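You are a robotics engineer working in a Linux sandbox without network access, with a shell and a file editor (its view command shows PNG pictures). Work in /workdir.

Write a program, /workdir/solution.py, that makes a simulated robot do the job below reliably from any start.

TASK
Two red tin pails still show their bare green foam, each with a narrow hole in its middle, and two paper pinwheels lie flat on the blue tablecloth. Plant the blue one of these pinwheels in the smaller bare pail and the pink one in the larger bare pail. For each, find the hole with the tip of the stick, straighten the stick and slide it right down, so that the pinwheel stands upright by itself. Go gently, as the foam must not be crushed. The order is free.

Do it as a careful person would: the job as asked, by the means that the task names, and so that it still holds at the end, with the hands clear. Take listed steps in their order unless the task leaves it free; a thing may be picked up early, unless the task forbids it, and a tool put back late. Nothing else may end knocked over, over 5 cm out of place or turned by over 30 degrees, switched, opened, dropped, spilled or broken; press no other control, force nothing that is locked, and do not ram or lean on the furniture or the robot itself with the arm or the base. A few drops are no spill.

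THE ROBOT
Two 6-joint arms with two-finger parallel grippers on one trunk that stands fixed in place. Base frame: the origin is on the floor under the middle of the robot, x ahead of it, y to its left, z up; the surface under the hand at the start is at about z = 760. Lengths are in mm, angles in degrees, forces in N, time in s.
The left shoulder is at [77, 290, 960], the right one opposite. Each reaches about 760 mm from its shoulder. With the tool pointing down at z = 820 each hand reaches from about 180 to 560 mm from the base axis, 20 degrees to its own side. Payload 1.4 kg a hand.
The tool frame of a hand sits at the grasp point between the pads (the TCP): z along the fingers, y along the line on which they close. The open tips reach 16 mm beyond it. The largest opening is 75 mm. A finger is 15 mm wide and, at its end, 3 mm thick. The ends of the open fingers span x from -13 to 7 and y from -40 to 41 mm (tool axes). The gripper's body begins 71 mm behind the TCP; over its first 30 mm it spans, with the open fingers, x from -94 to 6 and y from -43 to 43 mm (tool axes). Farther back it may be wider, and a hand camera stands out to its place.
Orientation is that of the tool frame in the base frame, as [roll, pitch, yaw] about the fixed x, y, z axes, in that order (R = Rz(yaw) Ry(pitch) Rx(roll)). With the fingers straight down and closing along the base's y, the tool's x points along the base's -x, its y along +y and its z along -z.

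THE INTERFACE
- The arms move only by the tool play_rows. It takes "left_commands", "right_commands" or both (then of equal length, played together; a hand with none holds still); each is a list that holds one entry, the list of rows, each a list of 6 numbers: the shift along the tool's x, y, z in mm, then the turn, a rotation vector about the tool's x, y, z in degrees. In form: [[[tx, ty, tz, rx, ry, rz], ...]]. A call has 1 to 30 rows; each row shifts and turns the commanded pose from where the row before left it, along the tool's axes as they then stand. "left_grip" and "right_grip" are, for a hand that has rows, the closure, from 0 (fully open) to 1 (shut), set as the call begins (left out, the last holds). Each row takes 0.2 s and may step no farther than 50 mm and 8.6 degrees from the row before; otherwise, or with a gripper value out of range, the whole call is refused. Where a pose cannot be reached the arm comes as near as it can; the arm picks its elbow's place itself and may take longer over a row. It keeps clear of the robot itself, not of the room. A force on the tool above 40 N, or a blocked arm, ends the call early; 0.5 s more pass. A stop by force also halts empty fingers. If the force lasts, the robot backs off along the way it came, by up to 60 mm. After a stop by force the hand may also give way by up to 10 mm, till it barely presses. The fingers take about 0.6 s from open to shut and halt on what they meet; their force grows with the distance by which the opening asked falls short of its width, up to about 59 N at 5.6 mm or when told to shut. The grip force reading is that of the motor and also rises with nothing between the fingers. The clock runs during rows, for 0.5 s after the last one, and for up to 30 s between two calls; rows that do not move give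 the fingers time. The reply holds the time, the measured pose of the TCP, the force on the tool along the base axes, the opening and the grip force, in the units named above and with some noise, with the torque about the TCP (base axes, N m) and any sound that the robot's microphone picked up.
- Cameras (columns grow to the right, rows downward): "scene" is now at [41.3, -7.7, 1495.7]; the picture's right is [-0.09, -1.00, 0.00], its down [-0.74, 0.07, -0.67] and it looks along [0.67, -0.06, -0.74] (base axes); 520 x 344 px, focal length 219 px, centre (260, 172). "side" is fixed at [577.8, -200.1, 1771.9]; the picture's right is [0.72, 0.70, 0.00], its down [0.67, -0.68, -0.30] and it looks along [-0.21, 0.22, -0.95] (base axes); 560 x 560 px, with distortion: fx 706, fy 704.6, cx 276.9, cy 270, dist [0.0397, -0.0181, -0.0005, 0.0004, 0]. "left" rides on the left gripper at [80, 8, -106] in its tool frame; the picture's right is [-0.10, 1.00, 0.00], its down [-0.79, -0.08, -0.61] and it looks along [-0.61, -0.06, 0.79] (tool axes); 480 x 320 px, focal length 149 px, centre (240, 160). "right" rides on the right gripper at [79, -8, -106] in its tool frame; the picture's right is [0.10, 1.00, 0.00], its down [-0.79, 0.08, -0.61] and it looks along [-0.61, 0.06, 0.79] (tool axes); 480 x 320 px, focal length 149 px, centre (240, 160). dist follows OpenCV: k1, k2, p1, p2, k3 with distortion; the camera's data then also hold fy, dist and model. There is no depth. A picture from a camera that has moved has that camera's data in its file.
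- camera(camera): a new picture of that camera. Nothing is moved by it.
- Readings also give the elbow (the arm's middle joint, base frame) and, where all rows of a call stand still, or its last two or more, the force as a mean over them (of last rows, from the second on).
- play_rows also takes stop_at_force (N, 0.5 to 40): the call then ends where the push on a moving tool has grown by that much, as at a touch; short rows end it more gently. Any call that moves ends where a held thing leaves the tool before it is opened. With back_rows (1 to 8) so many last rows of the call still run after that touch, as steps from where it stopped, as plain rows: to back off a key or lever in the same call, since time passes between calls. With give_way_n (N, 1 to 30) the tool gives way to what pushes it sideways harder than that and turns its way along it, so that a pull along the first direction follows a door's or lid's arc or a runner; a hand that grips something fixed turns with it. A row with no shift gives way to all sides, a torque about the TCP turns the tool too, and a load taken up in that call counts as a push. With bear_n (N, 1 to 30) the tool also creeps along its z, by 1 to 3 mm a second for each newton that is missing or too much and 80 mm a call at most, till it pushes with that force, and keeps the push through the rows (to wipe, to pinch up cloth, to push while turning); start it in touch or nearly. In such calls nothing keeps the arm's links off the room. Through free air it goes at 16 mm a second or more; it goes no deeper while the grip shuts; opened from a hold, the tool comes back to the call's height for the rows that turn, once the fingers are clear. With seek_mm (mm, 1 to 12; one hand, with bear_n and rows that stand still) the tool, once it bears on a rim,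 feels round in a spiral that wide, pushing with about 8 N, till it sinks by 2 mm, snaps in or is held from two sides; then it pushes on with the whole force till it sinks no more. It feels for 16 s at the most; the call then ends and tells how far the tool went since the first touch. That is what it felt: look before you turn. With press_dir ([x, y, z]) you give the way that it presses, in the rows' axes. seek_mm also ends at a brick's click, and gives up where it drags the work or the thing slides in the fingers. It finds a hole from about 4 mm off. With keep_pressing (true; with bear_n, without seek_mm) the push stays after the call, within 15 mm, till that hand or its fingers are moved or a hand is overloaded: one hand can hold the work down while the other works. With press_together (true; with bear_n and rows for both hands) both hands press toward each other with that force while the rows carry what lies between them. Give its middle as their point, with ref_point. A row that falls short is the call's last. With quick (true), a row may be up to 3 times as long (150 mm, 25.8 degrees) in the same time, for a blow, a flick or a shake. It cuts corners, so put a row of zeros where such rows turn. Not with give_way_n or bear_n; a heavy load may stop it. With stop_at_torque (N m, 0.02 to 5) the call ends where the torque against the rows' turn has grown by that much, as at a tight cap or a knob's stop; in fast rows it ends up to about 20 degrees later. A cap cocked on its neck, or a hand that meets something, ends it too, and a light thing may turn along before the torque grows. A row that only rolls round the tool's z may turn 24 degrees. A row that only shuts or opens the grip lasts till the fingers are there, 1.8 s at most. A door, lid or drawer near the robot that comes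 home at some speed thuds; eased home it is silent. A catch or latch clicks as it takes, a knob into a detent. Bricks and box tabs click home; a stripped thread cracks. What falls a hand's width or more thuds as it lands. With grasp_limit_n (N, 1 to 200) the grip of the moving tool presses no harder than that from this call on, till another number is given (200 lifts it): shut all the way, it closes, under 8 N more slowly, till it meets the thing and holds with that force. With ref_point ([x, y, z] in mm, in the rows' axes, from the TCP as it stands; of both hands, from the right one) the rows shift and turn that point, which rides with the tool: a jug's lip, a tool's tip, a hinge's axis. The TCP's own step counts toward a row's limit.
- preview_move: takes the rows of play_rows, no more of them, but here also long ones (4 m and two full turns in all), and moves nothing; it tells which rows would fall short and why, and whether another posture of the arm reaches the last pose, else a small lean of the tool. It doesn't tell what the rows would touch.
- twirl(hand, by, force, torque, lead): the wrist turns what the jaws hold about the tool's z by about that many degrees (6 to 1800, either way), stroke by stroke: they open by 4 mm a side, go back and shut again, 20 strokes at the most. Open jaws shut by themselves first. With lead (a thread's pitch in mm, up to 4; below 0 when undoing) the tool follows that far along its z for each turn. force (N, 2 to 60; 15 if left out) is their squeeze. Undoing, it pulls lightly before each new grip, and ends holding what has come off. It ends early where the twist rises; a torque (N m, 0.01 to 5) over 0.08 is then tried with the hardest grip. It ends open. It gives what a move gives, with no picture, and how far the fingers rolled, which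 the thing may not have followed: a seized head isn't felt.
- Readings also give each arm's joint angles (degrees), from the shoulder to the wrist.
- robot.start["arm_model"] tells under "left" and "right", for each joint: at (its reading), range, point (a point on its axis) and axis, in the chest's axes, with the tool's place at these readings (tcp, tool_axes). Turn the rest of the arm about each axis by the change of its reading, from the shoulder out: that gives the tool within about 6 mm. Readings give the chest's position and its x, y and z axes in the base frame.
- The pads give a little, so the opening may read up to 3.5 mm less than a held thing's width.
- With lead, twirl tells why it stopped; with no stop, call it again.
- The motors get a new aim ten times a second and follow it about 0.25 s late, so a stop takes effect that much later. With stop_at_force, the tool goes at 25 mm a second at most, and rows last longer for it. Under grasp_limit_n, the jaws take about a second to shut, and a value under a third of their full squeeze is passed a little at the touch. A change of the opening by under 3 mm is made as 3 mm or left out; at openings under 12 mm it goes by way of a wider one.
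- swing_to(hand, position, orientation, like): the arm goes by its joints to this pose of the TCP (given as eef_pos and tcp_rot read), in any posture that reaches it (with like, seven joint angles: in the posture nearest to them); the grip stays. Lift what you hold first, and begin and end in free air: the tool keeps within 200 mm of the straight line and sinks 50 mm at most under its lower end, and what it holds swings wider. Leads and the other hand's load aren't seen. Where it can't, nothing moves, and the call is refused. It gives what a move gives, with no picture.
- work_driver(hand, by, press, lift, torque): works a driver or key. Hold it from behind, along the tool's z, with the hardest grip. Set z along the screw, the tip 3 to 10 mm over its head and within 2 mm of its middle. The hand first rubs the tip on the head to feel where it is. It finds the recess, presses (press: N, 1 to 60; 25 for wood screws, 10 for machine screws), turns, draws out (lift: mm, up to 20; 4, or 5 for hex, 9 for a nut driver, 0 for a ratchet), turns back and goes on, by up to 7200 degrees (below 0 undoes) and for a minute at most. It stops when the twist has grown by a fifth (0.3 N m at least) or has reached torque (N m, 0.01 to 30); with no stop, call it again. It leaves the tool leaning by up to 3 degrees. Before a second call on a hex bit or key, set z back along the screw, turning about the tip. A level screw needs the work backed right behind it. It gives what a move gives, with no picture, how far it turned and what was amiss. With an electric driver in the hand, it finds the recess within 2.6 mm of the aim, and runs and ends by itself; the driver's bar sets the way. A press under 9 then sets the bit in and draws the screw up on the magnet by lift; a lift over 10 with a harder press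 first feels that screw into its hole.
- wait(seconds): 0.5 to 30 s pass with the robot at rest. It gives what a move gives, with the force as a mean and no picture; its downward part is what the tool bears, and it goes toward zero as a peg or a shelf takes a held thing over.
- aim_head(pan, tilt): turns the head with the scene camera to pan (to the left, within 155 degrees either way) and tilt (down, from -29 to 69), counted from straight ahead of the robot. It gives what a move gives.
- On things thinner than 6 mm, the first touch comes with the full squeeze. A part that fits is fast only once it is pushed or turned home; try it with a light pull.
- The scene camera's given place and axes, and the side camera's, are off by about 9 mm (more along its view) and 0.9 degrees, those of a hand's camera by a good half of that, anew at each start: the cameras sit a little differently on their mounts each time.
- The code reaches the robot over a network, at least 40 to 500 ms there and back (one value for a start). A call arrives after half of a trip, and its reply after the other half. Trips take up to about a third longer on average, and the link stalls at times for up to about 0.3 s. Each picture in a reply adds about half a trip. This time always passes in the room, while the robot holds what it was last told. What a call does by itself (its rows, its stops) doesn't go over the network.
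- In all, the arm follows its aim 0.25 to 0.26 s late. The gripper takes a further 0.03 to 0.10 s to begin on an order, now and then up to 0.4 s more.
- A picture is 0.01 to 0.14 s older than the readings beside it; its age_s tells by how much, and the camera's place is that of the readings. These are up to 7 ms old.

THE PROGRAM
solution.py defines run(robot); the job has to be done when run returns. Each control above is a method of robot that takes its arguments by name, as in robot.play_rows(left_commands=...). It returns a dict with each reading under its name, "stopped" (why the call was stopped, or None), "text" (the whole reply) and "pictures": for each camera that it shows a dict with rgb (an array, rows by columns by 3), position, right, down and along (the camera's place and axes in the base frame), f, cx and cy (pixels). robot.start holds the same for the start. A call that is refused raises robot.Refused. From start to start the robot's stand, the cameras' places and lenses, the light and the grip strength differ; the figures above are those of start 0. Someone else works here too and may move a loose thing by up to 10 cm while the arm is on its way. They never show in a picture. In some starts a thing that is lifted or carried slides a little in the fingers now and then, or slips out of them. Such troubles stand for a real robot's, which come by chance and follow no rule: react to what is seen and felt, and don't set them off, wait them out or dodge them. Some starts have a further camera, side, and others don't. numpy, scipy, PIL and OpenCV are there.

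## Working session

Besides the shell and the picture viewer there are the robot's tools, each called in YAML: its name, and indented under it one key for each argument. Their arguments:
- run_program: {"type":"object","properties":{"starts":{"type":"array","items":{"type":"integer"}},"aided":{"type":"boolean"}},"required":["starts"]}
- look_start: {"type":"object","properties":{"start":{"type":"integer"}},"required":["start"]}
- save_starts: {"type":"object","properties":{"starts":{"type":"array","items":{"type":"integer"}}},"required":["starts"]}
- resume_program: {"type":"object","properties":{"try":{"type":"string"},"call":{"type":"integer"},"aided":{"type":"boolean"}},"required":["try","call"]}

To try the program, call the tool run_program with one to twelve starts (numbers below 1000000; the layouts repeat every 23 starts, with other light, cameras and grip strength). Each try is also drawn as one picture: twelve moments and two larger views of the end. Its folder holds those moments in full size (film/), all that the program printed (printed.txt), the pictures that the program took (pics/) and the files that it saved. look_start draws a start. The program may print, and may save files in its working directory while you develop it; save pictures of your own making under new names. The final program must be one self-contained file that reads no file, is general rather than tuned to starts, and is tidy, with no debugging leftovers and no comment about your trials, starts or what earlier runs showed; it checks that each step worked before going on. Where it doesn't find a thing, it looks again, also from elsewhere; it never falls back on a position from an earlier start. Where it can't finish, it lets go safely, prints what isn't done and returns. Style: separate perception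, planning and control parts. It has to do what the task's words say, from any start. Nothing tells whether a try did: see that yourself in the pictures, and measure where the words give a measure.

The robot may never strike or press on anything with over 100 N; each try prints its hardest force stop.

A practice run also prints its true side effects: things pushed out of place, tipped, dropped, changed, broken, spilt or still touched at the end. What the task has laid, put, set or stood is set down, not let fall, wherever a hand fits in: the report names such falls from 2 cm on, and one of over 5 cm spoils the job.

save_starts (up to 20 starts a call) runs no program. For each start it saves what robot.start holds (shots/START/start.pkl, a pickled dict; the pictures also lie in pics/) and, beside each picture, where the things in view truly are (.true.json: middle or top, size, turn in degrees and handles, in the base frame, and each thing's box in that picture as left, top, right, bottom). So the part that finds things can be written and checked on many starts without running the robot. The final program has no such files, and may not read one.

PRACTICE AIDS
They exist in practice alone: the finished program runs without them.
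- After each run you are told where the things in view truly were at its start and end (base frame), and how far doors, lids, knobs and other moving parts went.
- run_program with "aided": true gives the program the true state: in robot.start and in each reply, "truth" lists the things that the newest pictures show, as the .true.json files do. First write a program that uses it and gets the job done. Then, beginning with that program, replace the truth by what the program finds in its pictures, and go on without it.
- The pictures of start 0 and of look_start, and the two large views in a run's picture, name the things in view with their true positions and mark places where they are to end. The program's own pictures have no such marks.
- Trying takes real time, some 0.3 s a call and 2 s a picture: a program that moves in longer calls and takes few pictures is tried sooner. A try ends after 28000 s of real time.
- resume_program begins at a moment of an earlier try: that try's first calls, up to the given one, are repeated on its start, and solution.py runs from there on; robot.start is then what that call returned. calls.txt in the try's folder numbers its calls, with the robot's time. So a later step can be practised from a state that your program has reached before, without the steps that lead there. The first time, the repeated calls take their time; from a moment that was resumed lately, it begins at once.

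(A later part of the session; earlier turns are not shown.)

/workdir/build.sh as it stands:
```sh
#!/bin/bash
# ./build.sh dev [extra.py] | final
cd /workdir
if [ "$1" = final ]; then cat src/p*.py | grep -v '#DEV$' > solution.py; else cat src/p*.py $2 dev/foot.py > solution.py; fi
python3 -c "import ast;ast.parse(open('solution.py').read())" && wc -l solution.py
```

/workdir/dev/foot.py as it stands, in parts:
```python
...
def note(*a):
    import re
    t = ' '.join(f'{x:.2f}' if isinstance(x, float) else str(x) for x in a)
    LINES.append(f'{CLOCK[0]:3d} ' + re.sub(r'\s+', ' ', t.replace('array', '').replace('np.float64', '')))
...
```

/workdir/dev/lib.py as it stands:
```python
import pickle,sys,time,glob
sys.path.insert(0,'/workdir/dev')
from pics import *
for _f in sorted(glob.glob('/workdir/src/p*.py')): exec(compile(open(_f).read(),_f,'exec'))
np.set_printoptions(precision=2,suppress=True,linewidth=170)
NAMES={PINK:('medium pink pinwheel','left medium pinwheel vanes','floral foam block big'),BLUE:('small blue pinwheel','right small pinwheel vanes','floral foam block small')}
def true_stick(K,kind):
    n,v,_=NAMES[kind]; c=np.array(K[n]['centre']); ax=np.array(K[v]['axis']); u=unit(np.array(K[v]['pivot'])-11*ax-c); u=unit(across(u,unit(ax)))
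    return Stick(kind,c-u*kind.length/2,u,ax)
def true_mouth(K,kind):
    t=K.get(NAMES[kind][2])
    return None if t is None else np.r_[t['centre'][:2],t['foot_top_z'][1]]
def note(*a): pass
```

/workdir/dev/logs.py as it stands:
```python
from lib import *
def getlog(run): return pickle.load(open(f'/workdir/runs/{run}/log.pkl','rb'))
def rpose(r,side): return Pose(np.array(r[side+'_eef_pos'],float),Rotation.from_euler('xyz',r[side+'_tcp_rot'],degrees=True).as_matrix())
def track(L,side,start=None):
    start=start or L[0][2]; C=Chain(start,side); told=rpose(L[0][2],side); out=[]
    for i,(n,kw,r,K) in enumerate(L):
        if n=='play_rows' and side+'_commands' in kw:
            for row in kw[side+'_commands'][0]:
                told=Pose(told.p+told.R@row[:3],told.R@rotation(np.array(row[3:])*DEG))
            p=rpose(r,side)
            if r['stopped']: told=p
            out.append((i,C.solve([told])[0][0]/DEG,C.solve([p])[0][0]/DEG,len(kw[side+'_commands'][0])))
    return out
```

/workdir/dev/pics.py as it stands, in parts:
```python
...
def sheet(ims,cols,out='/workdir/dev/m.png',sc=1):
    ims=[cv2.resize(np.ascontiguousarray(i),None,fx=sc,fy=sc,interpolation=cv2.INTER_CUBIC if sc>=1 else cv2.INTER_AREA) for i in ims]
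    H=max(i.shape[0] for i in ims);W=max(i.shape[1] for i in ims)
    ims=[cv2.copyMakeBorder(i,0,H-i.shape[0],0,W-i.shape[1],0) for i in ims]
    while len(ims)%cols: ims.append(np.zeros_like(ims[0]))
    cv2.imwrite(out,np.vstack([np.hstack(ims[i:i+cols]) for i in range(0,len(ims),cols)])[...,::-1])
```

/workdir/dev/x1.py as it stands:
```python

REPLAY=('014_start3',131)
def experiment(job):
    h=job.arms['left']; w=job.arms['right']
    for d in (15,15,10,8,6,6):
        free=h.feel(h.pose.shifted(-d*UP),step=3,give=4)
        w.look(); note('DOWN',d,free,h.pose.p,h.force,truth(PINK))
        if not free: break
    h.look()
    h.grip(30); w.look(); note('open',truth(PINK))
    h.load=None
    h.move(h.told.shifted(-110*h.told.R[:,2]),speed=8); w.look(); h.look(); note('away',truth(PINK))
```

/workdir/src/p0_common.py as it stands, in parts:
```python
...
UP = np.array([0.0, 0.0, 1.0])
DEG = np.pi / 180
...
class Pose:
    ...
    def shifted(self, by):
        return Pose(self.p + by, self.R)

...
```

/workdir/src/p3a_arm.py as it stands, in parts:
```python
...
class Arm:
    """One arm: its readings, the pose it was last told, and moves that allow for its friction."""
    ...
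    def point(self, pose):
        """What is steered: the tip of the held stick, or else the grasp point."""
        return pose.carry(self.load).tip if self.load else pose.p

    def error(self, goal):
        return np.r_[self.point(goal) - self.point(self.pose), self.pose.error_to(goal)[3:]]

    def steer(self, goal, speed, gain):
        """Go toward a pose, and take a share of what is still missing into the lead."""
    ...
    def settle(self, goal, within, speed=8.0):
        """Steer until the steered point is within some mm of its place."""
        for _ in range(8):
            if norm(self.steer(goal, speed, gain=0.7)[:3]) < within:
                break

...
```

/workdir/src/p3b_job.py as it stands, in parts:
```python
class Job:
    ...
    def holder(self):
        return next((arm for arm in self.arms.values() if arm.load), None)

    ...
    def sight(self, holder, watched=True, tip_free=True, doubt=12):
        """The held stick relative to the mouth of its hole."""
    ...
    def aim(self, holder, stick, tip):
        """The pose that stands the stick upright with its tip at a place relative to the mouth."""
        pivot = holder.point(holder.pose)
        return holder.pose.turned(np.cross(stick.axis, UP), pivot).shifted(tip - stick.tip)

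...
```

```bash
cd /workdir && grep -v ' steer ' runs/016_start0/notes.txt | grep -v ' two ' | cut -c1-170 | head -90
```

```text
  4 survey {'larger pail': ([527.99, 92.71, 874.19]), 'smaller pail': ([ 547.41, -172.44, 856.38])} {'blue pinwheel': (([370.29, -92.72, 764. ]), ([ 0.08, -0.98, 0.18])),
  4 grasp Grasp(side='left', roll=(0.0), cost=(102.38563288667766))
  7 TROUBLE the pink pinwheel isn't where it was
 11 survey {'larger pail': ([527.73, 92.61, 874.22]), 'smaller pail': ([ 548.55, -172.46, 856.2 ])} {'pink pinwheel': (([461.74, 105.75, 764. ]), ([-0.12, 0.98, 0.18])), 
 11 grasp Grasp(side='left', roll=(-0.3665191429188092), cost=(123.34606823121766))
 14 stick [ -8.05 -17.69 0. ] 1.14
 17 stick [-0.77 0.77 0. ] 0.96
 20 stick [0.11 0.94 0. ] 0.95
 32 shut 6.50 [-0.92 1.72 4.77]
 33 LOAD L 108.8 s 29.3 g [-0. 0. 0.] gap 6.5 | TL 100.7 s 29.1 g [-0.7 -0.3 1.3]
 35 LOAD L 108.8 s 29.3 g [0. 0. 0.] gap 6.5 | TL 101.5 s 28.7 g [-0.2 0.3 0.3]
 37 LOAD L 108.9 s 29.2 g [-0. 0. 0.] gap 6.5 | TL 101.7 s 28.7 g [-0.9 1.7 1.6]
 40 LOAD L 108.8 s 29.2 g [-0. 0. 0.] gap 6.5 | TL 105.0 s 26.4 g [ 0.5 -1. -1. ]
 41 foam [ 6.42 -2.07 0.34] -60.00 [ 61.64 34.71 84.94 60.63 131.78 -88.63] [ -5.24 3.83 94.72 44.93 38.21 -43.07]
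 45 sight [-86.03 132.54 82.72] [1.65 0.16] T [-89.6 133.7 89.6] [ 5. -0.3] m[530. 90. 872.] 0
 48 sight [-31.56 54.24 58.78] [ 2.97 -0.36] T [-31.4 54. 58.2] [ 3.1 -0.8] m[530. 90. 872.] 0
 53 sight [-4.99 5.63 23.98] [-0.12 -0.61] T [-4.6 5.6 24. ] [ 0.6 -0.2] m[530. 90. 872.] 0
 63 sight [ 0.62 0.08 14.05] [0.41 0.39] T [-0.3 -0.6 14. ] [0.5 0.6] m[530. 90. 872.] 0
 69 sight [-1.22 -0.91 7.46] [-0.04 0.24] T [-0.9 -1.1 6. ] [0.3 0.4] m[530. 90. 872.] 0
 79 sight [-0. -1.03 2.02] [0.47 0.07] T [-0.1 -2.2 2. ] [1.1 0.4] m[530. 90. 872.] 0
 83 sight [-0.06 -0.98 2.61] [0.6 0.04] T [-0. -2.2 2. ] [1.1 0.4] m[530. 90. 872.] 0
 87 ENTER 0 [-1.44 1. -1.82] [0. 0.5 2.4] T [ 1.4 -1.6 2. ] [1. 0.2] m[530. 90. 872.] 0
 92 sight [-1.38 0. 12.34] [ 0.39 -0.25] T [-1. 0. 11.] [ 0.7 -0. ] m[530. 90. 872.] 0
 99 sight [ 0.4 -0.02 7.27] [-0.49 -0.05] T [ 0.7 -1.5 6. ] [-0.3 0.6] m[530. 90. 872.] 0
103 sight [0.01 0.04 4.22] [-0.58 0.2 ] T [1.3 0.1 4. ] [-0.5 0.3] m[530. 90. 872.] 0
107 ENTER 1 [-0.78 0.11 -2.57] [ 5.5 -1. 1.1] T [1.2 0. 2. ] [-0.4 0.4] m[530. 90. 872.] 0
111 sight [-0.54 0.58 10.85] [ 0.01 -0.12] T [ 0.6 0.6 10. ] [0.1 0.2] m[530. 90. 872.] 0
119 sight [0.2 0.61 8.36] [-0.44 0.04] T [ 0.7 -0.5 7. ] [-0.3 0.6] m[530. 90. 872.] 0
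128 sight [0.01 0.54 4.74] [-0.71 0.31] T [-0.3 -0.5 4. ] [-0.3 0.6] m[530. 90. 872.] 0
134 ENTER 2 [-0.83 -0.17 -1.09] [-0.4 1.9 0.9] T [ 1.4 -1. 1. ] [-0.9 0.7] m[530. 90. 872.] 0
138 sight [-0.44 0.66 11.66] [ 0.03 -0.04] T [ 0.6 0.6 11. ] [0.1 0.2] m[530. 90. 872.] 0
146 sight [0.25 0.55 8.62] [-0.46 0. ] T [ 0.7 -0.6 8. ] [-0.3 0.6] m[530. 90. 872.] 0
152 sight [0.28 0.47 4.7 ] [-0.77 0.06] T [1.2 0. 4. ] [-0.4 0.4] m[530. 90. 872.] 0
159 ENTER 3 [-1.98 0.36 0.35] [-1.2 0.9 2.1] T [ 2.8 -0.5 0. ] [-1. 0.5] m[530. 90. 871.] 0
164 sight [-0.52 0.37 9.72] [ 0.3 -0.2] T [-0.1 -0.1 9. ] [0.8 0. ] m[530. 90. 872.] 0
170 sight [-0.25 0.33 7.65] [-0.01 -0.14] T [ 0.1 -1.1 7. ] [0.3 0.4] m[530. 90. 872.] 0
176 sight [ 1.1 -0.19 4.95] [-0.5 0.02] T [ 1.7 -1.5 5. ] [-0.3 0.6] m[530. 90. 872.] 0
180 sight [ 0.72 -0.15 4.32] [-0.54 0.1 ] T [ 1.7 -1.5 4. ] [-0.3 0.6] m[530. 90. 872.] 0
186 ENTER 4 [-1.24 0.3 0.03] [ 1.1 -0.1 1.5] T [1.2 0. 0. ] [-0.4 0.4] m[530. 90. 872.] 0
190 sight [-0.75 -0.71 11.97] [0.45 0.08] T [-0.6 -0.6 11. ] [1. 0.2] m[530. 90. 872.] 0
197 sight [-0.42 -0.71 8.12] [0.04 0.18] T [ 0.1 -1.1 7. ] [0.3 0.4] m[530. 90. 872.] 0
204 sight [-0.06 -0.45 4.9 ] [-0.23 0.24] T [-0.9 -1.1 5. ] [0.3 0.4] m[530. 90. 872.] 0
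208 ENTER 5 [-0.61 0.3 -3.62] [ 1.3 -0.8 0.4] T [ 0.2 -1.1 3. ] [-0.1 0.8] m[530. 90. 872.] 0
213 sight [ 0.11 0.64 12.77] [ 0.05 -0.31] T [ 1.5 0.4 12. ] [0.2 0.2] m[530. 90. 872.] 0
220 sight [-0.04 1.01 5.99] [-0.29 -0.11] T [-0.5 0.4 6. ] [0.2 0.2] m[530. 90. 872.] 0
225 sight [0.48 0.94 5.81] [-0.59 -0.19] T [-0.5 0.4 6. ] [0.2 0.2] m[530. 90. 872.] 0
229 sight [0.28 0.44 5.52] [-0.45 -0.04] T [-0.5 0.4 6. ] [0.2 0.2] m[530. 90. 872.] 0
237 ENTER 6 [-1.24 0.27 0.82] [0.6 0.3 0.8] T [ 1.6 0.4 -1. ] [-0.6 0.2] m[530. 90. 872.] 0
241 sight [-0.46 0.43 9.98] [ 0.18 -0.2 ] T [-0.5 -1.7 9. ] [0.6 0.6] m[530. 90. 872.] 0
255 sight [ 0.35 -0.24 7.55] [-0.23 -0.07] T [-0.1 -1.2 7. ] [0.4 0.4] m[530. 90. 872.] 0
260 sight [ 0.49 -0.41 4.11] [-0.44 0.14] T [ 0.7 -0.6 4. ] [-0.2 0.6] m[530. 90. 872.] 0
267 ENTER 7 [-0.95 0.4 0.65] [ 1.7 -0.5 1.3] T [ 1.1 -0.1 -1. ] [-0.4 0.4] m[530. 90. 872.] 0
271 sight [-0.06 -0.15 10.47] [0.38 0.05] T [ 0.5 -1.7 9. ] [0.6 0.6] m[529. 90. 872.] 0
271 TROUBLE the tip doesn't find the hole
277 survey {'larger pail': ([526.61, 92.7 , 874.42]), 'smaller pail': ([ 548.28, -172.55, 856.23])} {'blue pinwheel': (([370.2, -92.7, 764. ]), ([ 0.08, -0.98, 0.18]))}
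279 LOAD L 104.3 s 27.1 g [ 1.1 4.8 -2.2] gap 6.6 | TL 105.0 s 26.9 g [ 0.3 -1.3 -0.7]
280 foam [ 7.2 -2.08 0.74] -60.00 [ 61.78 34.63 85.02 60.76 131.78 -88.44] [ -4.83 2.58 99.44 39.65 37.04 -44.46]
284 sight [-83.21 132.59 78.19] [ 2.1 -0.58] T [-84.2 128.2 79.1] [ 2.3 -0.1] m[529. 90. 872.] 0
288 sight [-28.25 47.9 55.49] [ 0.03 -0.34] T [-27.6 46.4 54. ] [-0.1 -0.1] m[529. 90. 872.] 0
291 sight [-6.2 6.79 26.03] [-0.56 -0.54] T [-5.7 7.3 25. ] [-0.1 -0.1] m[529. 90. 872.] 0
301 sight [-0.34 0.87 14.57] [0.06 0.01] T [ 0.8 1.7 13. ] [0.1 0.1] m[529. 90. 872.] 0
307 sight [ 0.1 -0.25 7.59] [-0.56 0.11] T [ 0.9 -0.3 7. ] [-0.3 0.5] m[529. 90. 872.] 0
321 sight [ 0.75 -0.66 2.69] [-0.02 -0.05] T [ 0.7 -1.4 2. ] [0.5 0.5] m[529. 90. 872.] 0
329 ENTER 0 [ 0.48 -0.02 8.52] [ 0.6 -0.3 1.6] T [-0.8 -2. -9. ] [0.7 0.7] m[529. 90. 872.] 0
350 SLIDE 87.00 86.43 [0.1 0. 2.1] T [ -0.3 -1.4 -86. ] [0.5 0.5] m[529. 90. 872.] 0
354 DONE pink pinwheel T [ 0.6 -0.2 -87. ] [ 0.5 -0.3] m[529. 90. 872.] 0
359 survey {'larger pail': ([526.41, 92.71, 874.28]), 'smaller pail': ([ 548.96, -172.75, 856.1 ])} {'blue pinwheel': (([370.25, -92.74, 764. ]), ([ 0.08, -0.98, 0.18]))}
359 grasp Grasp(side='right', roll=(0.0), cost=(101.1048907999457))
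362 stick [-3.49 0.2 0. ] 0.97
364 stick [ 0.62 -0.96 0. ] 0.95
366 stick [-0.65 1.2 0. ] 0.98
375 shut 5.80 [ 0.52 -3.15 -5.55]
376 LOAD L 107.3 s 29.4 g [ 0. -0. 0.] gap 5.8 | TL 100.1 s 29.3 g [ 3.3 1.3 -6. ]
378 LOAD L 108.5 s 22.2 g [-0. -0. 0.] gap 6.0 | TL 103.2 s 19.4 g [ 2.2 0.8 -6.4]
380 LOAD L 108.5 s 22.2 g [ 0. -0. 0.] gap 6.0 | TL 103.0 s 19.4 g [ 2.2 0.3 -6.3]
383 LOAD L 108.4 s 22.2 g [ 0. -0. 0.] gap 6.0 | TL 102.2 s 20.7 g [ 2.5 2.2 -6.6]
384 foam [ 1.16 -0.61 -1.69] 60.00 [ 63.38 59.59 58.92 56.6 136.16 -86.49] [-18.93 14.18 89.3 52.7 25.29 -63.68]
388 sight [ -76.62 -126.83 81.89] [ 2.16 -1.4 ] T [ -84.4 -135.2 88.1] [1.7 1.6] m[ 550. -175. 855.] 0
393 TROUBLE the stick is out of sight
398 survey {'larger pail': ([525.81, 92.6 , 874.42]), 'smaller pail': ([ 548.09, -172.63, 856.16])} {}
400 LOAD L 108.3 s 21.9 g [ 0. -0. 0.] gap 5.8 | TL 102.1 s 20.6 g [ 2.5 2.5 -6.6]
401 foam [ 0.43 0.26 -1.88] 60.00 [ 63.46 59.47 59.13 56.6 136.17 -86.37] [-19.04 13.1 89.53 52.6 24.77 -64.54]
405 sight [ -75.45 -127.83 88.46] [ 0.53 -0.9 ] T [ -82.4 -134.8 94.1] [0.2 1.9] m[ 550. -175. 855.] 0
409 TROUBLE the stick is out of sight
414 survey {'larger pail': ([525.75, 92.72, 874.34]), 'smaller pail': ([ 548.12, -172.67, 856.2 ])} {}
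416 LOAD L 108.4 s 21.9 g [ 0. -0. 0.] gap 5.8 | TL 102.2 s 20.2 g [ 2.5 2. -6.9]
417 foam [ 1.05 -3.27 -2.32] 60.00 [ 63.46 59.48 59.1 56.61 136.17 -86.37] [-19.08 12.83 90.1 51.85 24.43 -63.9 ]
421 sight [ -76.05 -124.85 91.52] [ 0.68 -0.65] T [ -83.4 -134.8 95.1] [0.2 1.9] m[ 550. -175. 855.] 0
425 TROUBLE the stick is out of sight
430 survey {'larger pail': ([526.24, 92.67, 874.28]), 'smaller pail': ([ 548.76, -172.77, 856.09])} {'blue pinwheel': (([617.78, 110.18, 764. ]), ([0.97, 0.18, 0.18]))}
```

```bash
cd /workdir && for s in 0 1 2 3; do echo == $s; grep -E 'ENTER|SLIDE' runs/016_start$s/notes.txt | cut -c1-130 | sed 's/m\[.*//' | head -24; done
```

```text
== 0
 87 ENTER 0 [-1.44 1. -1.82] [0. 0.5 2.4] T [ 1.4 -1.6 2. ] [1. 0.2] 
107 ENTER 1 [-0.78 0.11 -2.57] [ 5.5 -1. 1.1] T [1.2 0. 2. ] [-0.4 0.4] 
134 ENTER 2 [-0.83 -0.17 -1.09] [-0.4 1.9 0.9] T [ 1.4 -1. 1. ] [-0.9 0.7] 
159 ENTER 3 [-1.98 0.36 0.35] [-1.2 0.9 2.1] T [ 2.8 -0.5 0. ] [-1. 0.5] 
186 ENTER 4 [-1.24 0.3 0.03] [ 1.1 -0.1 1.5] T [1.2 0. 0. ] [-0.4 0.4] 
208 ENTER 5 [-0.61 0.3 -3.62] [ 1.3 -0.8 0.4] T [ 0.2 -1.1 3. ] [-0.1 0.8] 
237 ENTER 6 [-1.24 0.27 0.82] [0.6 0.3 0.8] T [ 1.6 0.4 -1. ] [-0.6 0.2] 
267 ENTER 7 [-0.95 0.4 0.65] [ 1.7 -0.5 1.3] T [ 1.1 -0.1 -1. ] [-0.4 0.4] 
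329 ENTER 0 [ 0.48 -0.02 8.52] [ 0.6 -0.3 1.6] T [-0.8 -2. -9. ] [0.7 0.7] 
350 SLIDE 87.00 86.43 [0.1 0. 2.1] T [ -0.3 -1.4 -86. ] [0.5 0.5] 
== 1
 86 ENTER 0 [-0.73 -0.09 -4.92] [ 2.3 -0.7 2.2] T [0.3 0.3 5.1] [ 1.7 -0.8] 
128 ENTER 1 [-0.15 0.7 0.23] [ 4.5 -0.7 0.5] T [-0.8 -0.2 0. ] [ 1. -0.7] 
163 ENTER 2 [-0.45 0.67 -3.36] [-1. 0. 1.8] T [-0.3 0.3 3.1] [ 1.2 -1.2] 
197 ENTER 3 [ 1.01 -0.1 14.58] [ 4.4 -1. 1.1] T [ -1. 1. -14.9] [ 1.8 -0.7] 
213 SLIDE 87.00 66.28 [-6.6 0.9 1.6] T [ 0.4 -0.3 -66. ] [ 0.6 -0.3] 
== 2
 80 ENTER 0 [ 1.21 -0.85 -1.11] [ 0.9 -1. 0.4] T [-0.3 0.1 1. ] [ 0.8 -0. ] 
106 ENTER 1 [-2.17 1.14 1.2 ] [ 5.1 -0.3 1.5] T [ 1.6 -0.6 -1. ] [-0.2 0.6] 
135 ENTER 2 [-2.73 2.04 1.6 ] [ 5.5 -0.2 3.1] T [ 2.3 -3.7 -1. ] [0.2 1. ] 
156 ENTER 3 [-2.12 0.53 0.57] [ 5.8 -0.3 2.5] T [ 2.1 -1.1 0. ] [-0.4 0.4] 
185 ENTER 4 [-2.81 1.89 1.66] [ 1.7 -0.7 3.3] T [ 2.6 -1.6 -1. ] [-0.2 0.6] 
207 ENTER 5 [-2.33 0.94 0.59] [ 7.6 -0.5 3.9] T [3. 2. 0.] [-0. -0.] 
228 ENTER 6 [-1.97 1.02 0.96] [ 3.2 -0.4 0.5] T [ 2.6 -1.5 0. ] [-0.2 0.6] 
249 ENTER 7 [-0.51 0.47 -4.32] [-0.6 -0.5 0.1] T [1.1 0.1 4. ] [-0.1 -0. ] 
325 ENTER 0 [-2.45 1.21 1.13] [ 4.7 -0.4 2.2] T [ 2.7 -0.3 0. ] [0.1 0.1] 
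352 ENTER 1 [ 0.18 -0.33 0.04] [0.5 0.3 0.9] T [ 0. -0.1 0. ] [-0. 0.8] 
388 ENTER 2 [-2.69 1.2 1.68] [ 6.1 -0.7 3. ] T [ 1.2 -2. -1. ] [-0.5 0.4] 
414 ENTER 3 [-0.1 0.31 -3.82] [-2.2 -0.3 1. ] T [ 0.3 -0.4 3. ] [1. 0.1] 
435 ENTER 4 [-1.2 -0.23 -6.86] [ 1.5 -0.1 0.2] T [2.2 1.2 6. ] [-0.1 -0.1] 
463 ENTER 5 [-2.18 0.44 0.45] [ 3.1 -0.4 1.9] T [ 1.7 -0.4 -1. ] [-0.3 0.5] 
491 ENTER 6 [-4.13 1.29 1.6 ] [5. 0.3 3.1] T [ 3.8 -1.4 -1. ] [-0.3 0.5] 
526 ENTER 7 [-1.56 -0.19 0.5 ] [-0.1 0.2 2.5] T [ 1.7 -1.3 -1. ] [0.1 0.1] 
590 ENTER 0 [-1.7 0.43 -8.59] [-5.1 0.4 -0.8] T [ 2.8 -1.1 8. ] [0.5 0.4] 
629 ENTER 1 [-2.34 -0.43 0.54] [10. -1.5 1.5] T [1.9 0. 0. ] [0.4 0.4] 
651 ENTER 2 [-1.76 0.7 1.56] [ 0.9 -0.8 1.7] T [ 0.6 -2.6 0. ] [-0.2 0.6] 
690 ENTER 3 [ 0.96 -0.32 5.89] [-1.9 -0.4 0.4] T [-1.5 -0.5 -6. ] [0.2 0.2] 
711 SLIDE 85.00 84.77 [-1.6 1.1 1. ] T [ 0.1 0.1 -85. ] [-0. -0.] 
792 ENTER 0 [-1.5 0.48 -2.7 ] [-0.2 0.6 2.3] T [ 1.5 -0.3 3. ] [ 0.2 -0.3] 
818 ENTER 1 [-0.3 1.63 -0.28] [-1.1 0.4 0.6] T [-0.1 0.9 0. ] [-0.7 0. ] 
846 ENTER 2 [-0.61 0.46 -0.94] [-0.8 0.1 1.2] T [ 0.5 -0.5 1. ] [-0.6 -0.2] 
== 3
 86 ENTER 0 [-0.26 0.07 8.48] [0.3 0.7 1.5] T [ 0.1 -0.2 -9. ] [0.3 0.4] 
106 SLIDE 84.00 83.28 [-2.2 0.6 3. ] T [ 0.5 0.3 -84. ] [0.2 0.2] 
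200 ENTER 0 [-0.78 -0.93 -2.52] [-1.3 -0.3 1.1] T [ 1.7 -0.4 2. ] [ 0.5 -0.2] 
238 ENTER 1 [-0.94 -0.48 0.25] [-0.5 -1. 1.1] T [0.7 1.2 0. ] [-0.3 -0.5] 
272 ENTER 2 [-0.78 0.07 0.12] [ 0.5 -0.3 0.3] T [ 0.4 -0.6 -1. ] [-0.6 0.2] 
299 ENTER 3 [-1.15 -0.72 -1.38] [ 0. -0.4 3.2] T [ 2. -0.3 2. ] [-0.8 -0.3] 
326 ENTER 4 [-1.49 0.42 -2.6 ] [ 0. -0.5 1. ] T [0.9 0.2 3. ] [-0.4 -0.5] 
351 ENTER 5 [-0.7 -0.38 0.3 ] [-2.6 -1.3 2.3] T [-0.5 0.4 0. ] [-0.2 -0.5] 
372 ENTER 6 [-1.95 -1.4 -7.68] [ 1.8 -0.7 1.5] T [0.9 0. 7. ] [ 0. -0.] 
396 ENTER 7 [-0.16 -0.06 1.57] [-1.1 -0.3 -0.2] T [ 0.7 -0.2 -1. ] [-0.7 -0.3] 
450 ENTER 0 [-1.31 -0.34 -0.89] [-0.6 -0.5 1.9] T [1.7 0.1 1. ] [ 0.1 -0. ] 
473 ENTER 1 [-0.98 -0. -1.4 ] [ 0.7 -0.1 0.5] T [0.6 0.9 1. ] [-0.6 -0.4] 
495 ENTER 2 [-0.86 -0.71 -2.09] [ 0.6 -0.8 1.3] T [ 0.2 -0.9 2. ] [-0.5 -0.4] 
520 ENTER 3 [-0.44 0.15 0.08] [ 0.6 -1.1 1.1] T [0.1 0.1 0. ] [-0.4 -0.4] 
542 ENTER 4 [-2.02 0.23 0.63] [-0.9 -0.3 3. ] T [ 1.5 -0. -1. ] [-0.6 -0.4] 
565 ENTER 5 [-1.19 -0.22 0.39] [ 0.9 -1. 0.3] T [ 0.9 -0.8 0. ] [-0.8 0.3] 
592 ENTER 6 [ 0.02 -0.64 -0.77] [-2.5 0.2 -0.1] T [ 0.9 -1.4 2. ] [-0.4 0.1] 
624 ENTER 7 [0.15 0.33 6. ] [-7. 0.5 0.7] T [-1.1 -1. -6. ] [ 0. -0.] 
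641 SLIDE 70.00 69.89 [-0.8 -0.2 2.2] T [ -1.1 0.6 -69. ] [ 0. -0.6] 
```

```bash
cd /workdir && awk '$1>=54 && $1<=135' runs/016_start0/notes.txt | grep -v ' two ' | cut -c1-135 | sed 's/m\[.*//'
```

```text
 54 steer left [532.85 95.29 895.45] [ 0.7 -0.06 -0.43] [-0.17 -0.03 0. ] [-0.24 -2.23 -4.75] [-0.2 0.5 0.6]
 55 steer left [533.04 94.92 893.13] [ 1.23 -0.5 0.46] [-0.28 -0.18 -0.03] [ 0.37 -2.48 -4.61] [-4.4 2.1 -0.1]
 56 steer left [535.93 94.18 892.05] [-0.95 -0.56 0.12] [-0.18 0.1 -0.1 ] [-0.1 -2.76 -4.57] [-1. 0.2 1.1]
 57 steer left [536.82 93.02 891.15] [-1.13 -0.21 -0.41] [-0.18 0.17 -0.1 ] [-0.67 -2.87 -4.7 ] [-0.3 0.9 0.3]
 58 steer left [537.29 92.59 890.66] [-0.88 -0.58 -1.34] [-0.2 0.27 0.01] [-1.11 -3.16 -5.1 ] [-1.4 0.7 2.9]
 59 steer left [537.78 90.86 888.74] [-0.66 0.34 -0.85] [ 0.06 0.28 -0.13] [-1.44 -2.99 -5.35] [-3.5 0.6 1.3]
 60 steer left [538.95 90.61 887.25] [-1.12 -0.21 -0.78] [-0.05 0.34 -0.22] [-2. -3.09 -5.59] [-0.6 0.9 2. ]
 61 steer left [537.23 89.72 886.02] [0.6 0.68 0.45] [ 0. 0.06 -0.18] [-1.58 -2.61 -5.59] [-5.2 1.6 -0.3]
 63 sight [ 0.62 0.08 14.05] [0.41 0.39] T [-0.3 -0.6 14. ] [0.5 0.6] 
 64 steer left [537.06 89.28 884.45] [ 0.15 0.26 -0.15] [ 0.08 -0.27 0.07] [-1.51 -2.49 -5.63] [-1.2 0.1 1.2]
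 65 steer left [536.17 88.75 880.37] [0.89 0.77 2.17] [ 0.19 -0.21 0.1 ] [-1.06 -2.1 -4.98] [ 0.7 -0.9 1. ]
 66 steer left [536.2 88.79 880.06] [0.7 0.7 0.71] [ 0.31 -0.35 0.19] [-0.71 -1.75 -4.77] [-0.2 1.1 1.4]
 67 steer left [536.37 88.84 878.97] [0.38 0.64 0.05] [ 0.39 -0.41 0.2 ] [-0.52 -1.43 -4.75] [0.8 0.6 1.2]
 69 sight [-1.22 -0.91 7.46] [-0.04 0.24] T [-0.9 -1.1 6. ] [0.3 0.4] 
 70 steer left [537.07 89.96 878.8 ] [-0.62 0.52 -0.54] [ 0.16 0.15 -0.08] [-0.83 -1.17 -4.91] [-0.5 0.8 1.2]
 71 steer left [535.65 90.77 875.08] [1.41 0.16 1.45] [ 0.05 -0.23 -0.03] [-0.13 -1.09 -4.48] [-3.1 0.6 -0.1]
 72 steer left [535.65 90.77 875.08] [1.41 0.16 1.45] [ 0.05 -0.23 -0.03] [ 0.86 -0.98 -4.48] [-3. 1.9 0.7]
 73 steer left [535.39 90.59 874.68] [1.67 0.34 1.85] [-0.01 -0.32 -0.04] [ 2.03 -0.74 -4.48] [-8.4 1.7 -2.5]
 74 steer left [537.28 90.92 872.96] [-0.22 0.01 3.56] [-0.03 -0.49 -0.07] [ 1.88 -0.73 -3.41] [-5.8 1.3 -1.2]
 75 steer left [537.08 90.82 873.16] [-0.02 0.11 3.36] [-0.03 -0.49 -0.07] [ 1.86 -0.65 -2.4 ] [-4. 0.2 -1.8]
 76 steer left [536.75 91.29 874.26] [ 0.32 -0.36 2.27] [-0.07 -0.62 -0.1 ] [ 2.08 -0.9 -1.72] [-4.2 0.5 -1.4]
 77 steer left [536.85 90.79 874.86] [0.22 0.14 1.67] [-0.07 -0.62 -0.1 ] [ 2.24 -0.8 -1.22] [-6.8 1.6 -1.8]
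 79 sight [-0. -1.03 2.02] [0.47 0.07] T [-0.1 -2.2 2. ] [1.1 0.4] 
 80 steer left [537.76 90.78 874.54] [-0.56 0.12 0.68] [ 0.1 -0.15 -0.09] [ 1.95 -0.74 -1.01] [-4.6 1.3 -1. ]
 81 steer left [537.62 91.45 875.03] [-0.42 -0.03 1.18] [ 0.09 -0.51 -0.11] [ 1.74 -0.75 -0.66] [-4.5 -0.2 -1.9]
 83 sight [-0.06 -0.98 2.61] [0.6 0.04] T [-0. -2.2 2. ] [1.1 0.4] 
 84 steer left [537.75 91.71 875.11] [-0.19 -0.08 -1.45] [ 0.01 -0.08 0. ] [ 1.67 -0.78 -0.66] [-3.7 0.5 -1. ]
 85 steer left [537.59 91.73 874.11] [-0.02 0.03 -1.9 ] [-0.05 -0.24 -0.01] [ 1.66 -0.77 -0.66] [-2.8 0. 0.6]
 86 steer left [538.05 91.31 874.11] [-0.48 0.57 -3.35] [ 0.02 -0.23 -0. ] [ 1.47 -0.54 -1.13] [-1.4 -0.9 1.1]
 87 steer left [539.06 91.49 874.32] [-1.47 0.51 -5.02] [ 0.03 -0.13 -0.07] [ 0.88 -0.34 -1.13] [0. 0.5 2.4]
 87 ENTER 0 [-1.44 1. -1.82] [0. 0.5 2.4] T [ 1.4 -1.6 2. ] [1. 0.2] 
 88 steer left [534.35 92.31 873.98] [ 3.27 0.18 10.52] [-0.23 -1.48 -0.05] [ 3.17 -0.21 6.23] [-1.4 -0.8 -3.2]
 89 steer left [535.62 92.87 877.6 ] [ 2. -0.37 6.9 ] [-0.26 -1.06 0.04] [ 4.57 -0.48 11.06] [-0.2 -0.5 -3.7]
 90 steer left [536.82 92.7 884.65] [ 0.8 -0.2 -0.15] [-0.06 -0.24 0.09] [ 5.13 -0.62 10.96] [ 1.4 -0.4 -2. ]
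 92 sight [-1.38 0. 12.34] [ 0.39 -0.25] T [-1. 0. 11.] [ 0.7 -0. ] 
 93 steer left [536.54 93.84 885.81] [ 0.1 -0.25 -1.99] [-0.11 -0.09 -0.09] [ 5.17 -0.74 10.36] [ 2.2 -0.6 -1. ]
 94 steer left [540.65 93.08 887.68] [-3.56 0.51 -5.64] [ 0.12 0.84 -0.11] [ 3.4 -0.49 8.67] [ 4. -2.4 0.1]
 95 steer left [539.29 93.4 883.58] [-1.74 0.19 -3.32] [-0.03 0.62 -0.12] [ 2.53 -0.39 7.68] [ 6.2 -1.4 1.8]
 96 steer left [538.36 93.41 881.97] [-0.8 0.18 -1.71] [ 0.02 0.54 -0.04] [ 1.97 -0.27 7.16] [ 8.1 -1.9 -0.3]
 97 steer left [537.96 94.08 880.77] [-0.41 -0.49 -0.51] [-0.07 0.49 -0.14] [ 1.68 -0.61 7.01] [ 4.4 -0.7 -0.9]
 99 sight [ 0.4 -0.02 7.27] [-0.49 -0.05] T [ 0.7 -1.5 6. ] [-0.3 0.6] 
100 steer left [538.12 93.65 879.57] [ 0. 0.01 -0.83] [-0.03 0.25 0. ] [ 1.68 -0.61 6.76] [ 4.7 -1.5 -0.5]
101 steer left [537.88 93.43 877.97] [ 0.04 0.24 -0.87] [0.01 0.58 0.01] [ 1.71 -0.48 6.5 ] [ 4.5 -0.6 0.3]
103 sight [0.01 0.04 4.22] [-0.58 0.2 ] T [1.3 0.1 4. ] [-0.5 0.3] 
104 steer left [537.14 93.62 875.89] [ 1.03 -0.67 0.04] [-0.02 -0.06 0.08] [ 2.12 -0.75 6.5 ] [ 4.5 -1.6 0.6]
105 steer left [537.77 93.55 876.2 ] [ 0.4 -0.61 -1.74] [0.05 0.13 0. ] [ 2.27 -1. 6.51] [ 3.6 -0.8 0.8]
106 steer left [538.34 92.54 875.43] [-0.17 0.39 -2.43] [0.07 0.4 0.04] [ 2.21 -0.84 6.51] [-1.6 0. 0.6]
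107 steer left [538.94 92.79 875.75] [-0.78 0.13 -4.22] [0.11 0.62 0.07] [ 1.9 -0.79 6.51] [ 5.5 -1. 1.1]
107 ENTER 1 [-0.78 0.11 -2.57] [ 5.5 -1. 1.1] T [1.2 0. 2. ] [-0.4 0.4] 
108 steer left [536.65 93.24 880.16] [ 1.51 -0.34 5.02] [0.04 0.08 0.12] [ 2.95 -1.03 10.03] [-1.3 -0.8 -1.9]
109 steer left [537.64 93.45 883.36] [ 0.52 -0.55 1.82] [0.04 0.08 0.02] [ 3.32 -1.41 11.3 ] [-0.6 -0.3 -2.4]
111 sight [-0.54 0.58 10.85] [ 0.01 -0.12] T [ 0.6 0.6 10. ] [0.1 0.2] 
112 steer left [537.54 93.69 884. ] [ 0.01 -0.07 -2.03] [0. 0.08 0.01] [ 3.32 -1.45 10.69] [ 0.8 -0.3 -1.6]
113 steer left [537.81 93.83 884.11] [ 0.01 -0.5 -4.06] [-0.08 0.11 0.02] [ 3.33 -1.7 9.48] [ 1. -0.1 -0.2]
114 steer left [538.21 92.79 884.72] [-0.39 0.54 -4.67] [-0.06 0.28 0.05] [ 3.05 -1.32 8.07] [ 0.1 -0.2 0.5]
115 steer left [539.54 93.58 884.85] [-1.72 -0.25 -4.8 ] [0. 0.57 0. ] [ 1.85 -1.5 6.64] [ 3.2 -0.7 0.8]
116 steer left [538.3 92.69 882.64] [-0.49 0.64 -2.59] [0.05 0.49 0.08] [ 1.51 -1.05 5.86] [ 3.9 -0.7 0.3]
117 steer left [537.84 93.51 881.33] [-0.03 -0.18 -1.28] [-0.02 0.41 0.07] [ 1.49 -1.18 5.47] [ 3.6 -1.3 -0.2]
119 sight [0.2 0.61 8.36] [-0.44 0.04] T [ 0.7 -0.5 7. ] [-0.3 0.6] 
120 steer left [537.78 93.61 881.32] [ 0.03 -0.3 -1.35] [0.01 0.15 0. ] [ 1.5 -1.33 5.07] [ 3.2 -1.5 0.6]
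121 steer left [538.28 93.16 881.13] [-0.54 -0.07 -2.62] [0.05 0.46 0.03] [ 1.24 -1.36 4.28] [ 3.1 -1. 0.5]
122 steer left [538.08 91.79 880.94] [-0.4 1.1 -3.88] [0.15 0.65 0.13] [ 1.04 -0.81 3.12] [4.7 0.1 1.3]
123 steer left [538.48 93.26 881.03] [-0.8 -0.37 -3.98] [0.06 0.6 0.03] [ 0.47 -1.07 1.93] [ 1.6 -0.3 1.4]
124 steer left [537.68 92.86 879.33] [-0. 0.03 -2.28] [0.06 0.6 0.03] [ 0.47 -1.05 1.24] [ 4.1 -0.9 1.7]
125 steer left [537.61 93.63 878.13] [ 0.07 -0.73 -1.07] [0.08 0.57 0.02] [ 0.51 -1.56 0.92] [-1.8 -0.5 1. ]
126 steer left [537.31 93.23 878.13] [ 0.37 -0.33 -1.07] [0.08 0.57 0.02] [ 0.77 -1.79 0.92] [ 1.7 -0.6 0.8]
128 sight [0.01 0.54 4.74] [-0.71 0.31] T [-0.3 -0.5 4. ] [-0.3 0.6] 
129 steer left [537.07 92.25 876.92] [ 0.53 0.51 -0.78] [0.01 0.11 0.01] [ 0.98 -1.59 0.92] [ 7.2 -1.5 0.4]
130 steer left [537.43 92.23 875.83] [ 0.17 0.48 -1.06] [0.11 0.27 0.02] [ 1.05 -1.4 0.92] [2.9 0.1 1.1]
131 steer left [538.12 92.2 876.05] [-0.53 0.46 -2.65] [ 0.16 0.5 -0.05] [ 0.84 -1.22 0.66] [ 1. -1. 1.9]
132 steer left [538.2 92.22 875.15] [-0.6 0.38 -3.13] [0.17 0.61 0.06] [ 0.6 -1.07 0.66] [1.4 0.8 1.9]
133 steer left [537.5 92.12 874.05] [ 0.09 0.42 -3.41] [0.2 0.68 0.06] [ 0.63 -0.9 0.66] [2.2 0. 0.8]
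134 steer left [538.42 92.45 873.87] [-0.83 0.04 -4.59] [ 0.28 0.88 -0.02] [ 0.3 -0.88 -0.19] [-0.4 1.9 0.9]
134 ENTER 2 [-0.83 -0.17 -1.09] [-0.4 1.9 0.9] T [ 1.4 -1. 1. ] [-0.9 0.7] 
135 steer left [536.06 92.76 880.46] [ 1.52 -0.48 4.32] [ 0.12 0.04 -0.01] [ 1.37 -1.22 2.83] [-3. 0.8 -1.9]
```

```bash
cd /workdir && sed -n 1p runs/016_start0/notes.txt | cut -c1-300; awk '$1>=186 && $1<=232' runs/016_start1/notes.txt | cut -c1-200 | sed 's/m\[.*//'; grep LOAD runs/016_start1/notes.txt | head -5; cd dev; python3 -c "
from logs import *
ims=[]
for run,cs in (('016_start0',(7,392,393)),('016_start1',(213,229,230))):
  L=getlog(run)
  for i in cs:
    n,kw,r,K=L[i]; c=kw['camera']; ims.append(np.asarray(r['pictures'][c]['rgb'])); print(i,c)
sheet(ims,3)
"
```

```text
  4 survey {'larger pail': ([527.99, 92.71, 874.19]), 'smaller pail': ([ 547.41, -172.44, 856.38])} {'blue pinwheel': (([370.29, -92.72, 764. ]), ([ 0.08, -0.98, 0.18])), 'pink pinwheel': (([460.44, 165.67, 764. ]), ([-0.12, 0.98, 0.18]))}
187 two [-0. -0.07 -0.44] True True [(0.98), (0.99)] [True, True] [628.15 81.59 876.23] L 106.8 s 30.1 g [-0.3 -4.9 0.8] gap 6.5 | TL 100.8 s 29.9 g [ 1.6 -1.5 -2.6]
187 sight [-0.24 -0.19 5.88] [0.26 0.02] T [ 0.1 -1.1 6.1] [ 1.4 -0.3] 
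188 steer left [626.95 82.12 872.12] [ 0.11 0.06 -1.4 ] [ 0.03 -0.07 0.09] [ 2.05 -0.65 -2.1 ] [ 2.9 -0.7 0.7]
189 steer left [626.95 81.82 872.02] [ 0.13 0.38 -2.78] [ 0.03 -0.09 0.09] [ 2.11 -0.49 -2.1 ] [ 2.6 -0.3 1.5]
190 steer left [627.25 82.56 868.32] [-0.14 -0.33 -0.58] [-0.05 -0.18 -0.01] [ 2.05 -0.63 -2.1 ] [4.1 0.1 3.1]
191 steer left [627.05 82.46 867.02] [ 0.08 -0.21 -0.76] [-0.04 -0.2 -0.01] [ 2.08 -0.71 -2.25] [ 6.3 -0.6 2.4]
192 steer left [627.08 82.9 864.74] [ 0.08 -0.64 0.03] [-0.06 -0.37 0.06] [ 2.11 -0.97 -2.44] [-8. 0.8 -3.3]
193 steer left [627.35 82.46 863.72] [-0.17 -0.18 -0.44] [-0.04 -0.26 -0.01] [ 2.05 -1.04 -2.43] [ 3.9 -0.7 1.9]
194 steer left [627.26 82.41 861.93] [-0.06 -0.11 -0.14] [-0.01 -0.32 0.07] [ 2.02 -1.09 -2.54] [ 4.3 -0.5 1.6]
195 steer left [626.68 82.3 859.04] [0.55 0.01 1.26] [-0.06 -0.45 0.06] [ 2.24 -1.08 -2.57] [ 4.4 -1. 1.2]
196 steer left [626.88 82.4 857.94] [ 0.38 -0.07 0.88] [-0.06 -0.48 0.06] [ 2.4 -1.11 -2.26] [ 4.1 -0.5 2.3]
197 steer left [626.27 82.45 851.75] [ 1.01 -0.1 5.58] [-0.14 -0.56 0.06] [ 2.8 -1.15 -2.04] [ 4.4 -1. 1.1]
197 ENTER 3 [ 1.01 -0.1 14.58] [ 4.4 -1. 1.1] T [ -1. 1. -14.9] [ 1.8 -0.7] 
198 steer left [626.09 82.19 847.26] [0.18 0.26 0.68] [ 0.03 -0.04 -0.01] [ 2.87 -1.04 -0.64] [-1.5 0.2 -0.3]
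199 steer left [627.06 83.45 847.24] [-0.79 -0.99 -3.11] [ 0.05 0.1 -0.09] [ 2.55 -1.44 -0.47] [ 8.5 -1.9 2.8]
200 steer left [626.37 82.34 840.25] [-0.11 0.12 0.07] [-0. -0. -0.1] [ 2.51 -1.39 -0.47] [-6.4 0.7 -1.3]
201 steer left [626.55 81.96 839.74] [-0.29 0.49 -3.23] [0.05 0.1 0.01] [ 2.4 -1.2 -0.46] [ 2.2 -0.9 1.8]
202 steer left [626.48 82.8 835.14] [-0.21 -0.35 -2.45] [ 0.08 0.06 -0. ] [ 2.31 -1.34 -0.46] [ 0.6 -0.9 1.1]
203 steer left [626.64 81.97 831.32] [-0.37 0.48 -2.44] [0.1 0.2 0.03] [ 2.16 -1.15 -1.07] [ 4.2 -0.7 1.3]
204 steer left [627.11 82.52 828.2 ] [-0.84 -0.07 -3.14] [ 0.12 0.34 -0.04] [ 1.83 -1.17 -1.68] [ 3.6 -1.7 1.8]
205 steer left [627.39 82.13 825.59] [-1.13 0.32 -4.34] [ 0.17 0.44 -0.03] [ 1.37 -1.04 -2.46] [-2.6 0.1 -0.6]
206 steer left [627.77 82.49 822.39] [-1.5 -0.04 -4.94] [ 0.14 0.49 -0.01] [ 0.77 -1.06 -3.55] [2.8 0.8 2.3]
207 steer left [628.14 82.8 818.57] [-1.87 -0.35 -4.93] [0.24 0.69 0.01] [ 0.02 -1.2 -4.78] [ 7.5 -1.1 1.6]
208 steer left [627.32 81.96 812.66] [-1.05 0.49 -2.83] [0.21 0.73 0.03] [-0.4 -1. -6.02] [1.3 0.9 1.2]
209 steer left [626.89 82.31 808.65] [-0.63 0.14 -2.64] [0.19 0.77 0.04] [-0.65 -0.94 -6.72] [ 1.6 -0.7 1.7]
210 steer left [626.59 82.31 804.54] [-0.32 0.15 -2.34] [ 0.24 0.87 -0.04] [-0.78 -0.89 -7.38] [-1.6 0.6 0.9]
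211 steer left [626.78 82.36 802.14] [-0.51 0.09 -3.75] [ 0.15 0.81 -0.04] [-0.98 -0.85 -7.97] [0.2 0.4 2.4]
212 steer left [627.01 81.87 800.06] [-0.74 0.58 -5.48] [0.22 0.73 0.13] [-1.28 -0.62 -7.97] [-6.6 0.9 1.6]
213 SLIDE 87.00 66.28 [-6.6 0.9 1.6] T [ 0.4 -0.3 -66. ] [ 0.6 -0.3] 
213 TROUBLE the pink pinwheel doesn't go right down
215 TEXT ['clock: 232.2', 'right hand out of reach, approached as far as the arm can: row 17 (row 17: the arm would meet the other arm; short by 3.0 mm and 0.0 degrees)', "right joints allow a turn ab
219 survey {'larger pail': ([627.47, 88.48, 873.5 ]), 'smaller pail': ([ 657.07, -182.07, 856.37])} {'blue pinwheel': (([ 473.66, -105.53, 764. ]), ([ 0.1 , -0.98, 0.18]))}
221 LOAD L 106.9 s 29.8 g [-0.3 -4.9 0.8] gap 6.5 | TL 100.1 s 29.9 g [ 2. -2.1 -3.2]
222 foam [ 1.56 -5.9 -0.1 ] -60.00 [ 51.31 40.21 85.41 37.43 133.92 -103.36] [ -3.49 29.67 61.64 51.57 39.76 -43.78]
226 sight [-70.26 136.79 85.45] [-1.97 -0.2 ] T [-66.9 135. 90. ] [-0.4 -1.1] 
227 steer left [591.29 132.45 927.81] [ 6.3 -2.04 -6.05] [0.4 0.57 0.68] [ 1.53 -2.24 -1.09] [-6.7 0.7 -3.1]
228 steer left [596.21 130.09 924.71] [ 1.38 0.31 -2.95] [-0.1 0.41 0.13] [ 2.49 -2.02 -3.15] [-7.7 -0.3 -2.8]
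230 TROUBLE the stick is out of sight
 31 LOAD L 105.9 s 29.8 g [-0. 0. 0.] gap 6.7 | TL 101.8 s 28.9 g [ 1.8 1.9 -3.3]
 33 LOAD L 105.9 s 29.7 g [0. 0. 0.] gap 6.5 | TL 104.5 s 28.7 g [ 2. 2.4 -3.8]
 35 LOAD L 105.9 s 29.7 g [0. 0. 0.] gap 6.5 | TL 104.0 s 28.6 g [ 2.1 2.9 -4. ]
 38 LOAD L 105.9 s 29.7 g [-0. 0. 0.] gap 6.5 | TL 100.9 s 30.2 g [ 2.7 -0.3 -4.6]
221 LOAD L 106.9 s 29.8 g [-0.3 -4.9 0.8] gap 6.5 | TL 100.1 s 29.9 g [ 2. -2.1 -3.2]
7 left
392 right
393 left
213 right
229 left
230 right
```

View /workdir/dev/m.png

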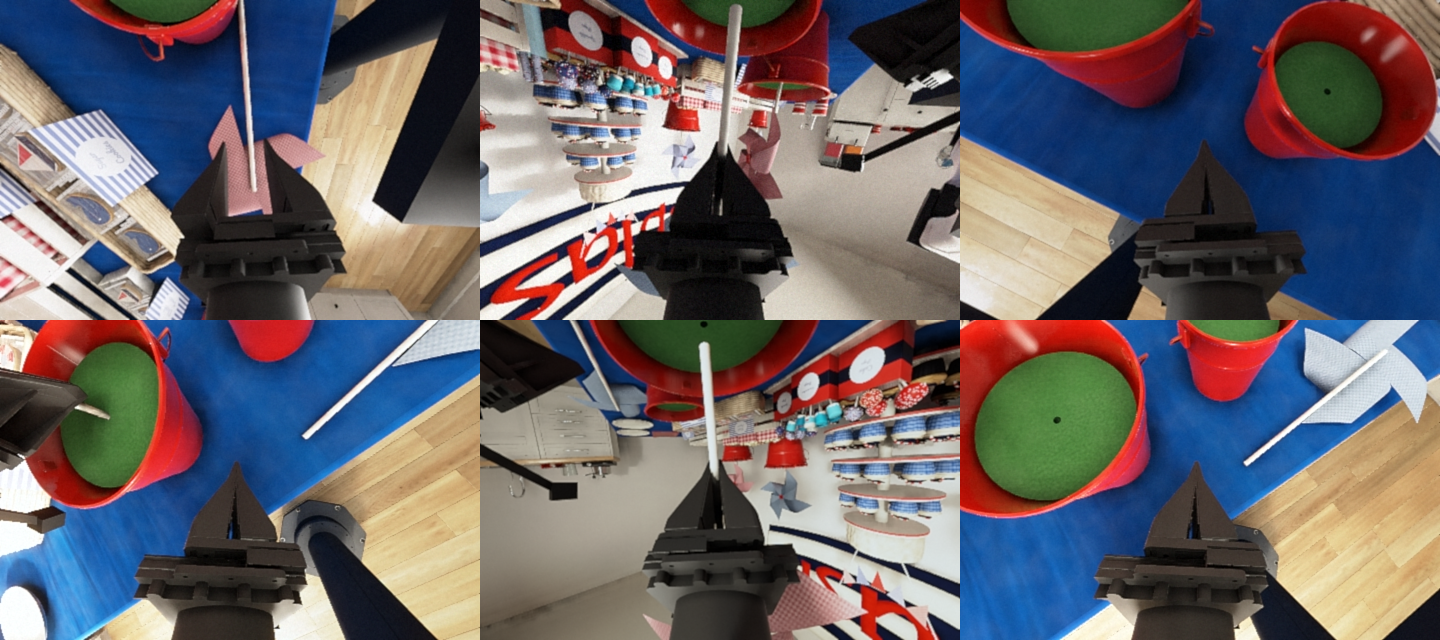

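```bash
cd /workdir && cat > dev/sink.py <<'E'

def sink(self, goal, step, push=3.5):
    gain = np.array([0.5, 0.5, 0, 0.2, 0.2, 0.2])
    height = self.point(self.pose)[2] - self.point(goal)[2]
    lag = max(self.point(self.pose)[2] - self.point(self.told)[2], 1.0)
    self.lead[2] = height - lag
    free = max(self.force[2], 1.5)
    while height > 0.5 * step:
        self.lead[2] -= step
        before, height = height, -self.steer(goal, step, gain)[2]
        if before - height > 0.6 * step:
            free += 0.3 * (self.force[2] - free)
        elif self.force[2] > free + push or height - self.lead[2] > 20:
            break
    self.lead[2] -= height
    return height <= 0.5 * step
Arm.sink = sink
_steer = Arm.steer
LEAD_LIMIT = np.array([10, 10, 125, 3 * DEG, 3 * DEG, 3 * DEG])
def experiment(job):
    h = job.holder()
    for trial in range(7):
        stick = job.sight(h)
        for above in (13, 6):
            h.sink(job.aim(h, stick, above * UP), 1.5)
            stick = job.sight(h)
        mouth = job.aim(h, stick, np.zeros(3))
        ok = h.sink(mouth.shifted(-7 * UP), 1.2)
        note('ENTER', trial, ok, h.error(mouth)[:3], h.force)
        if not ok: job.sight(h)
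        h.settle(mouth.shifted(28 * UP), within=3, speed=4)
E
(echo; echo "REPLAY=('016_start0',51)"; cat dev/sink.py) > dev/x1.py; ./build.sh dev dev/x1.py; sed -n 50,56p runs/016_start0/calls.txt
```

```text
1387 solution.py
50 114.9 s play_rows
51 115.9 s play_rows
52 116.3 s camera
53 116.9 s camera
54 118.5 s play_rows
55 119.7 s play_rows
56 120.9 s play_rows
```

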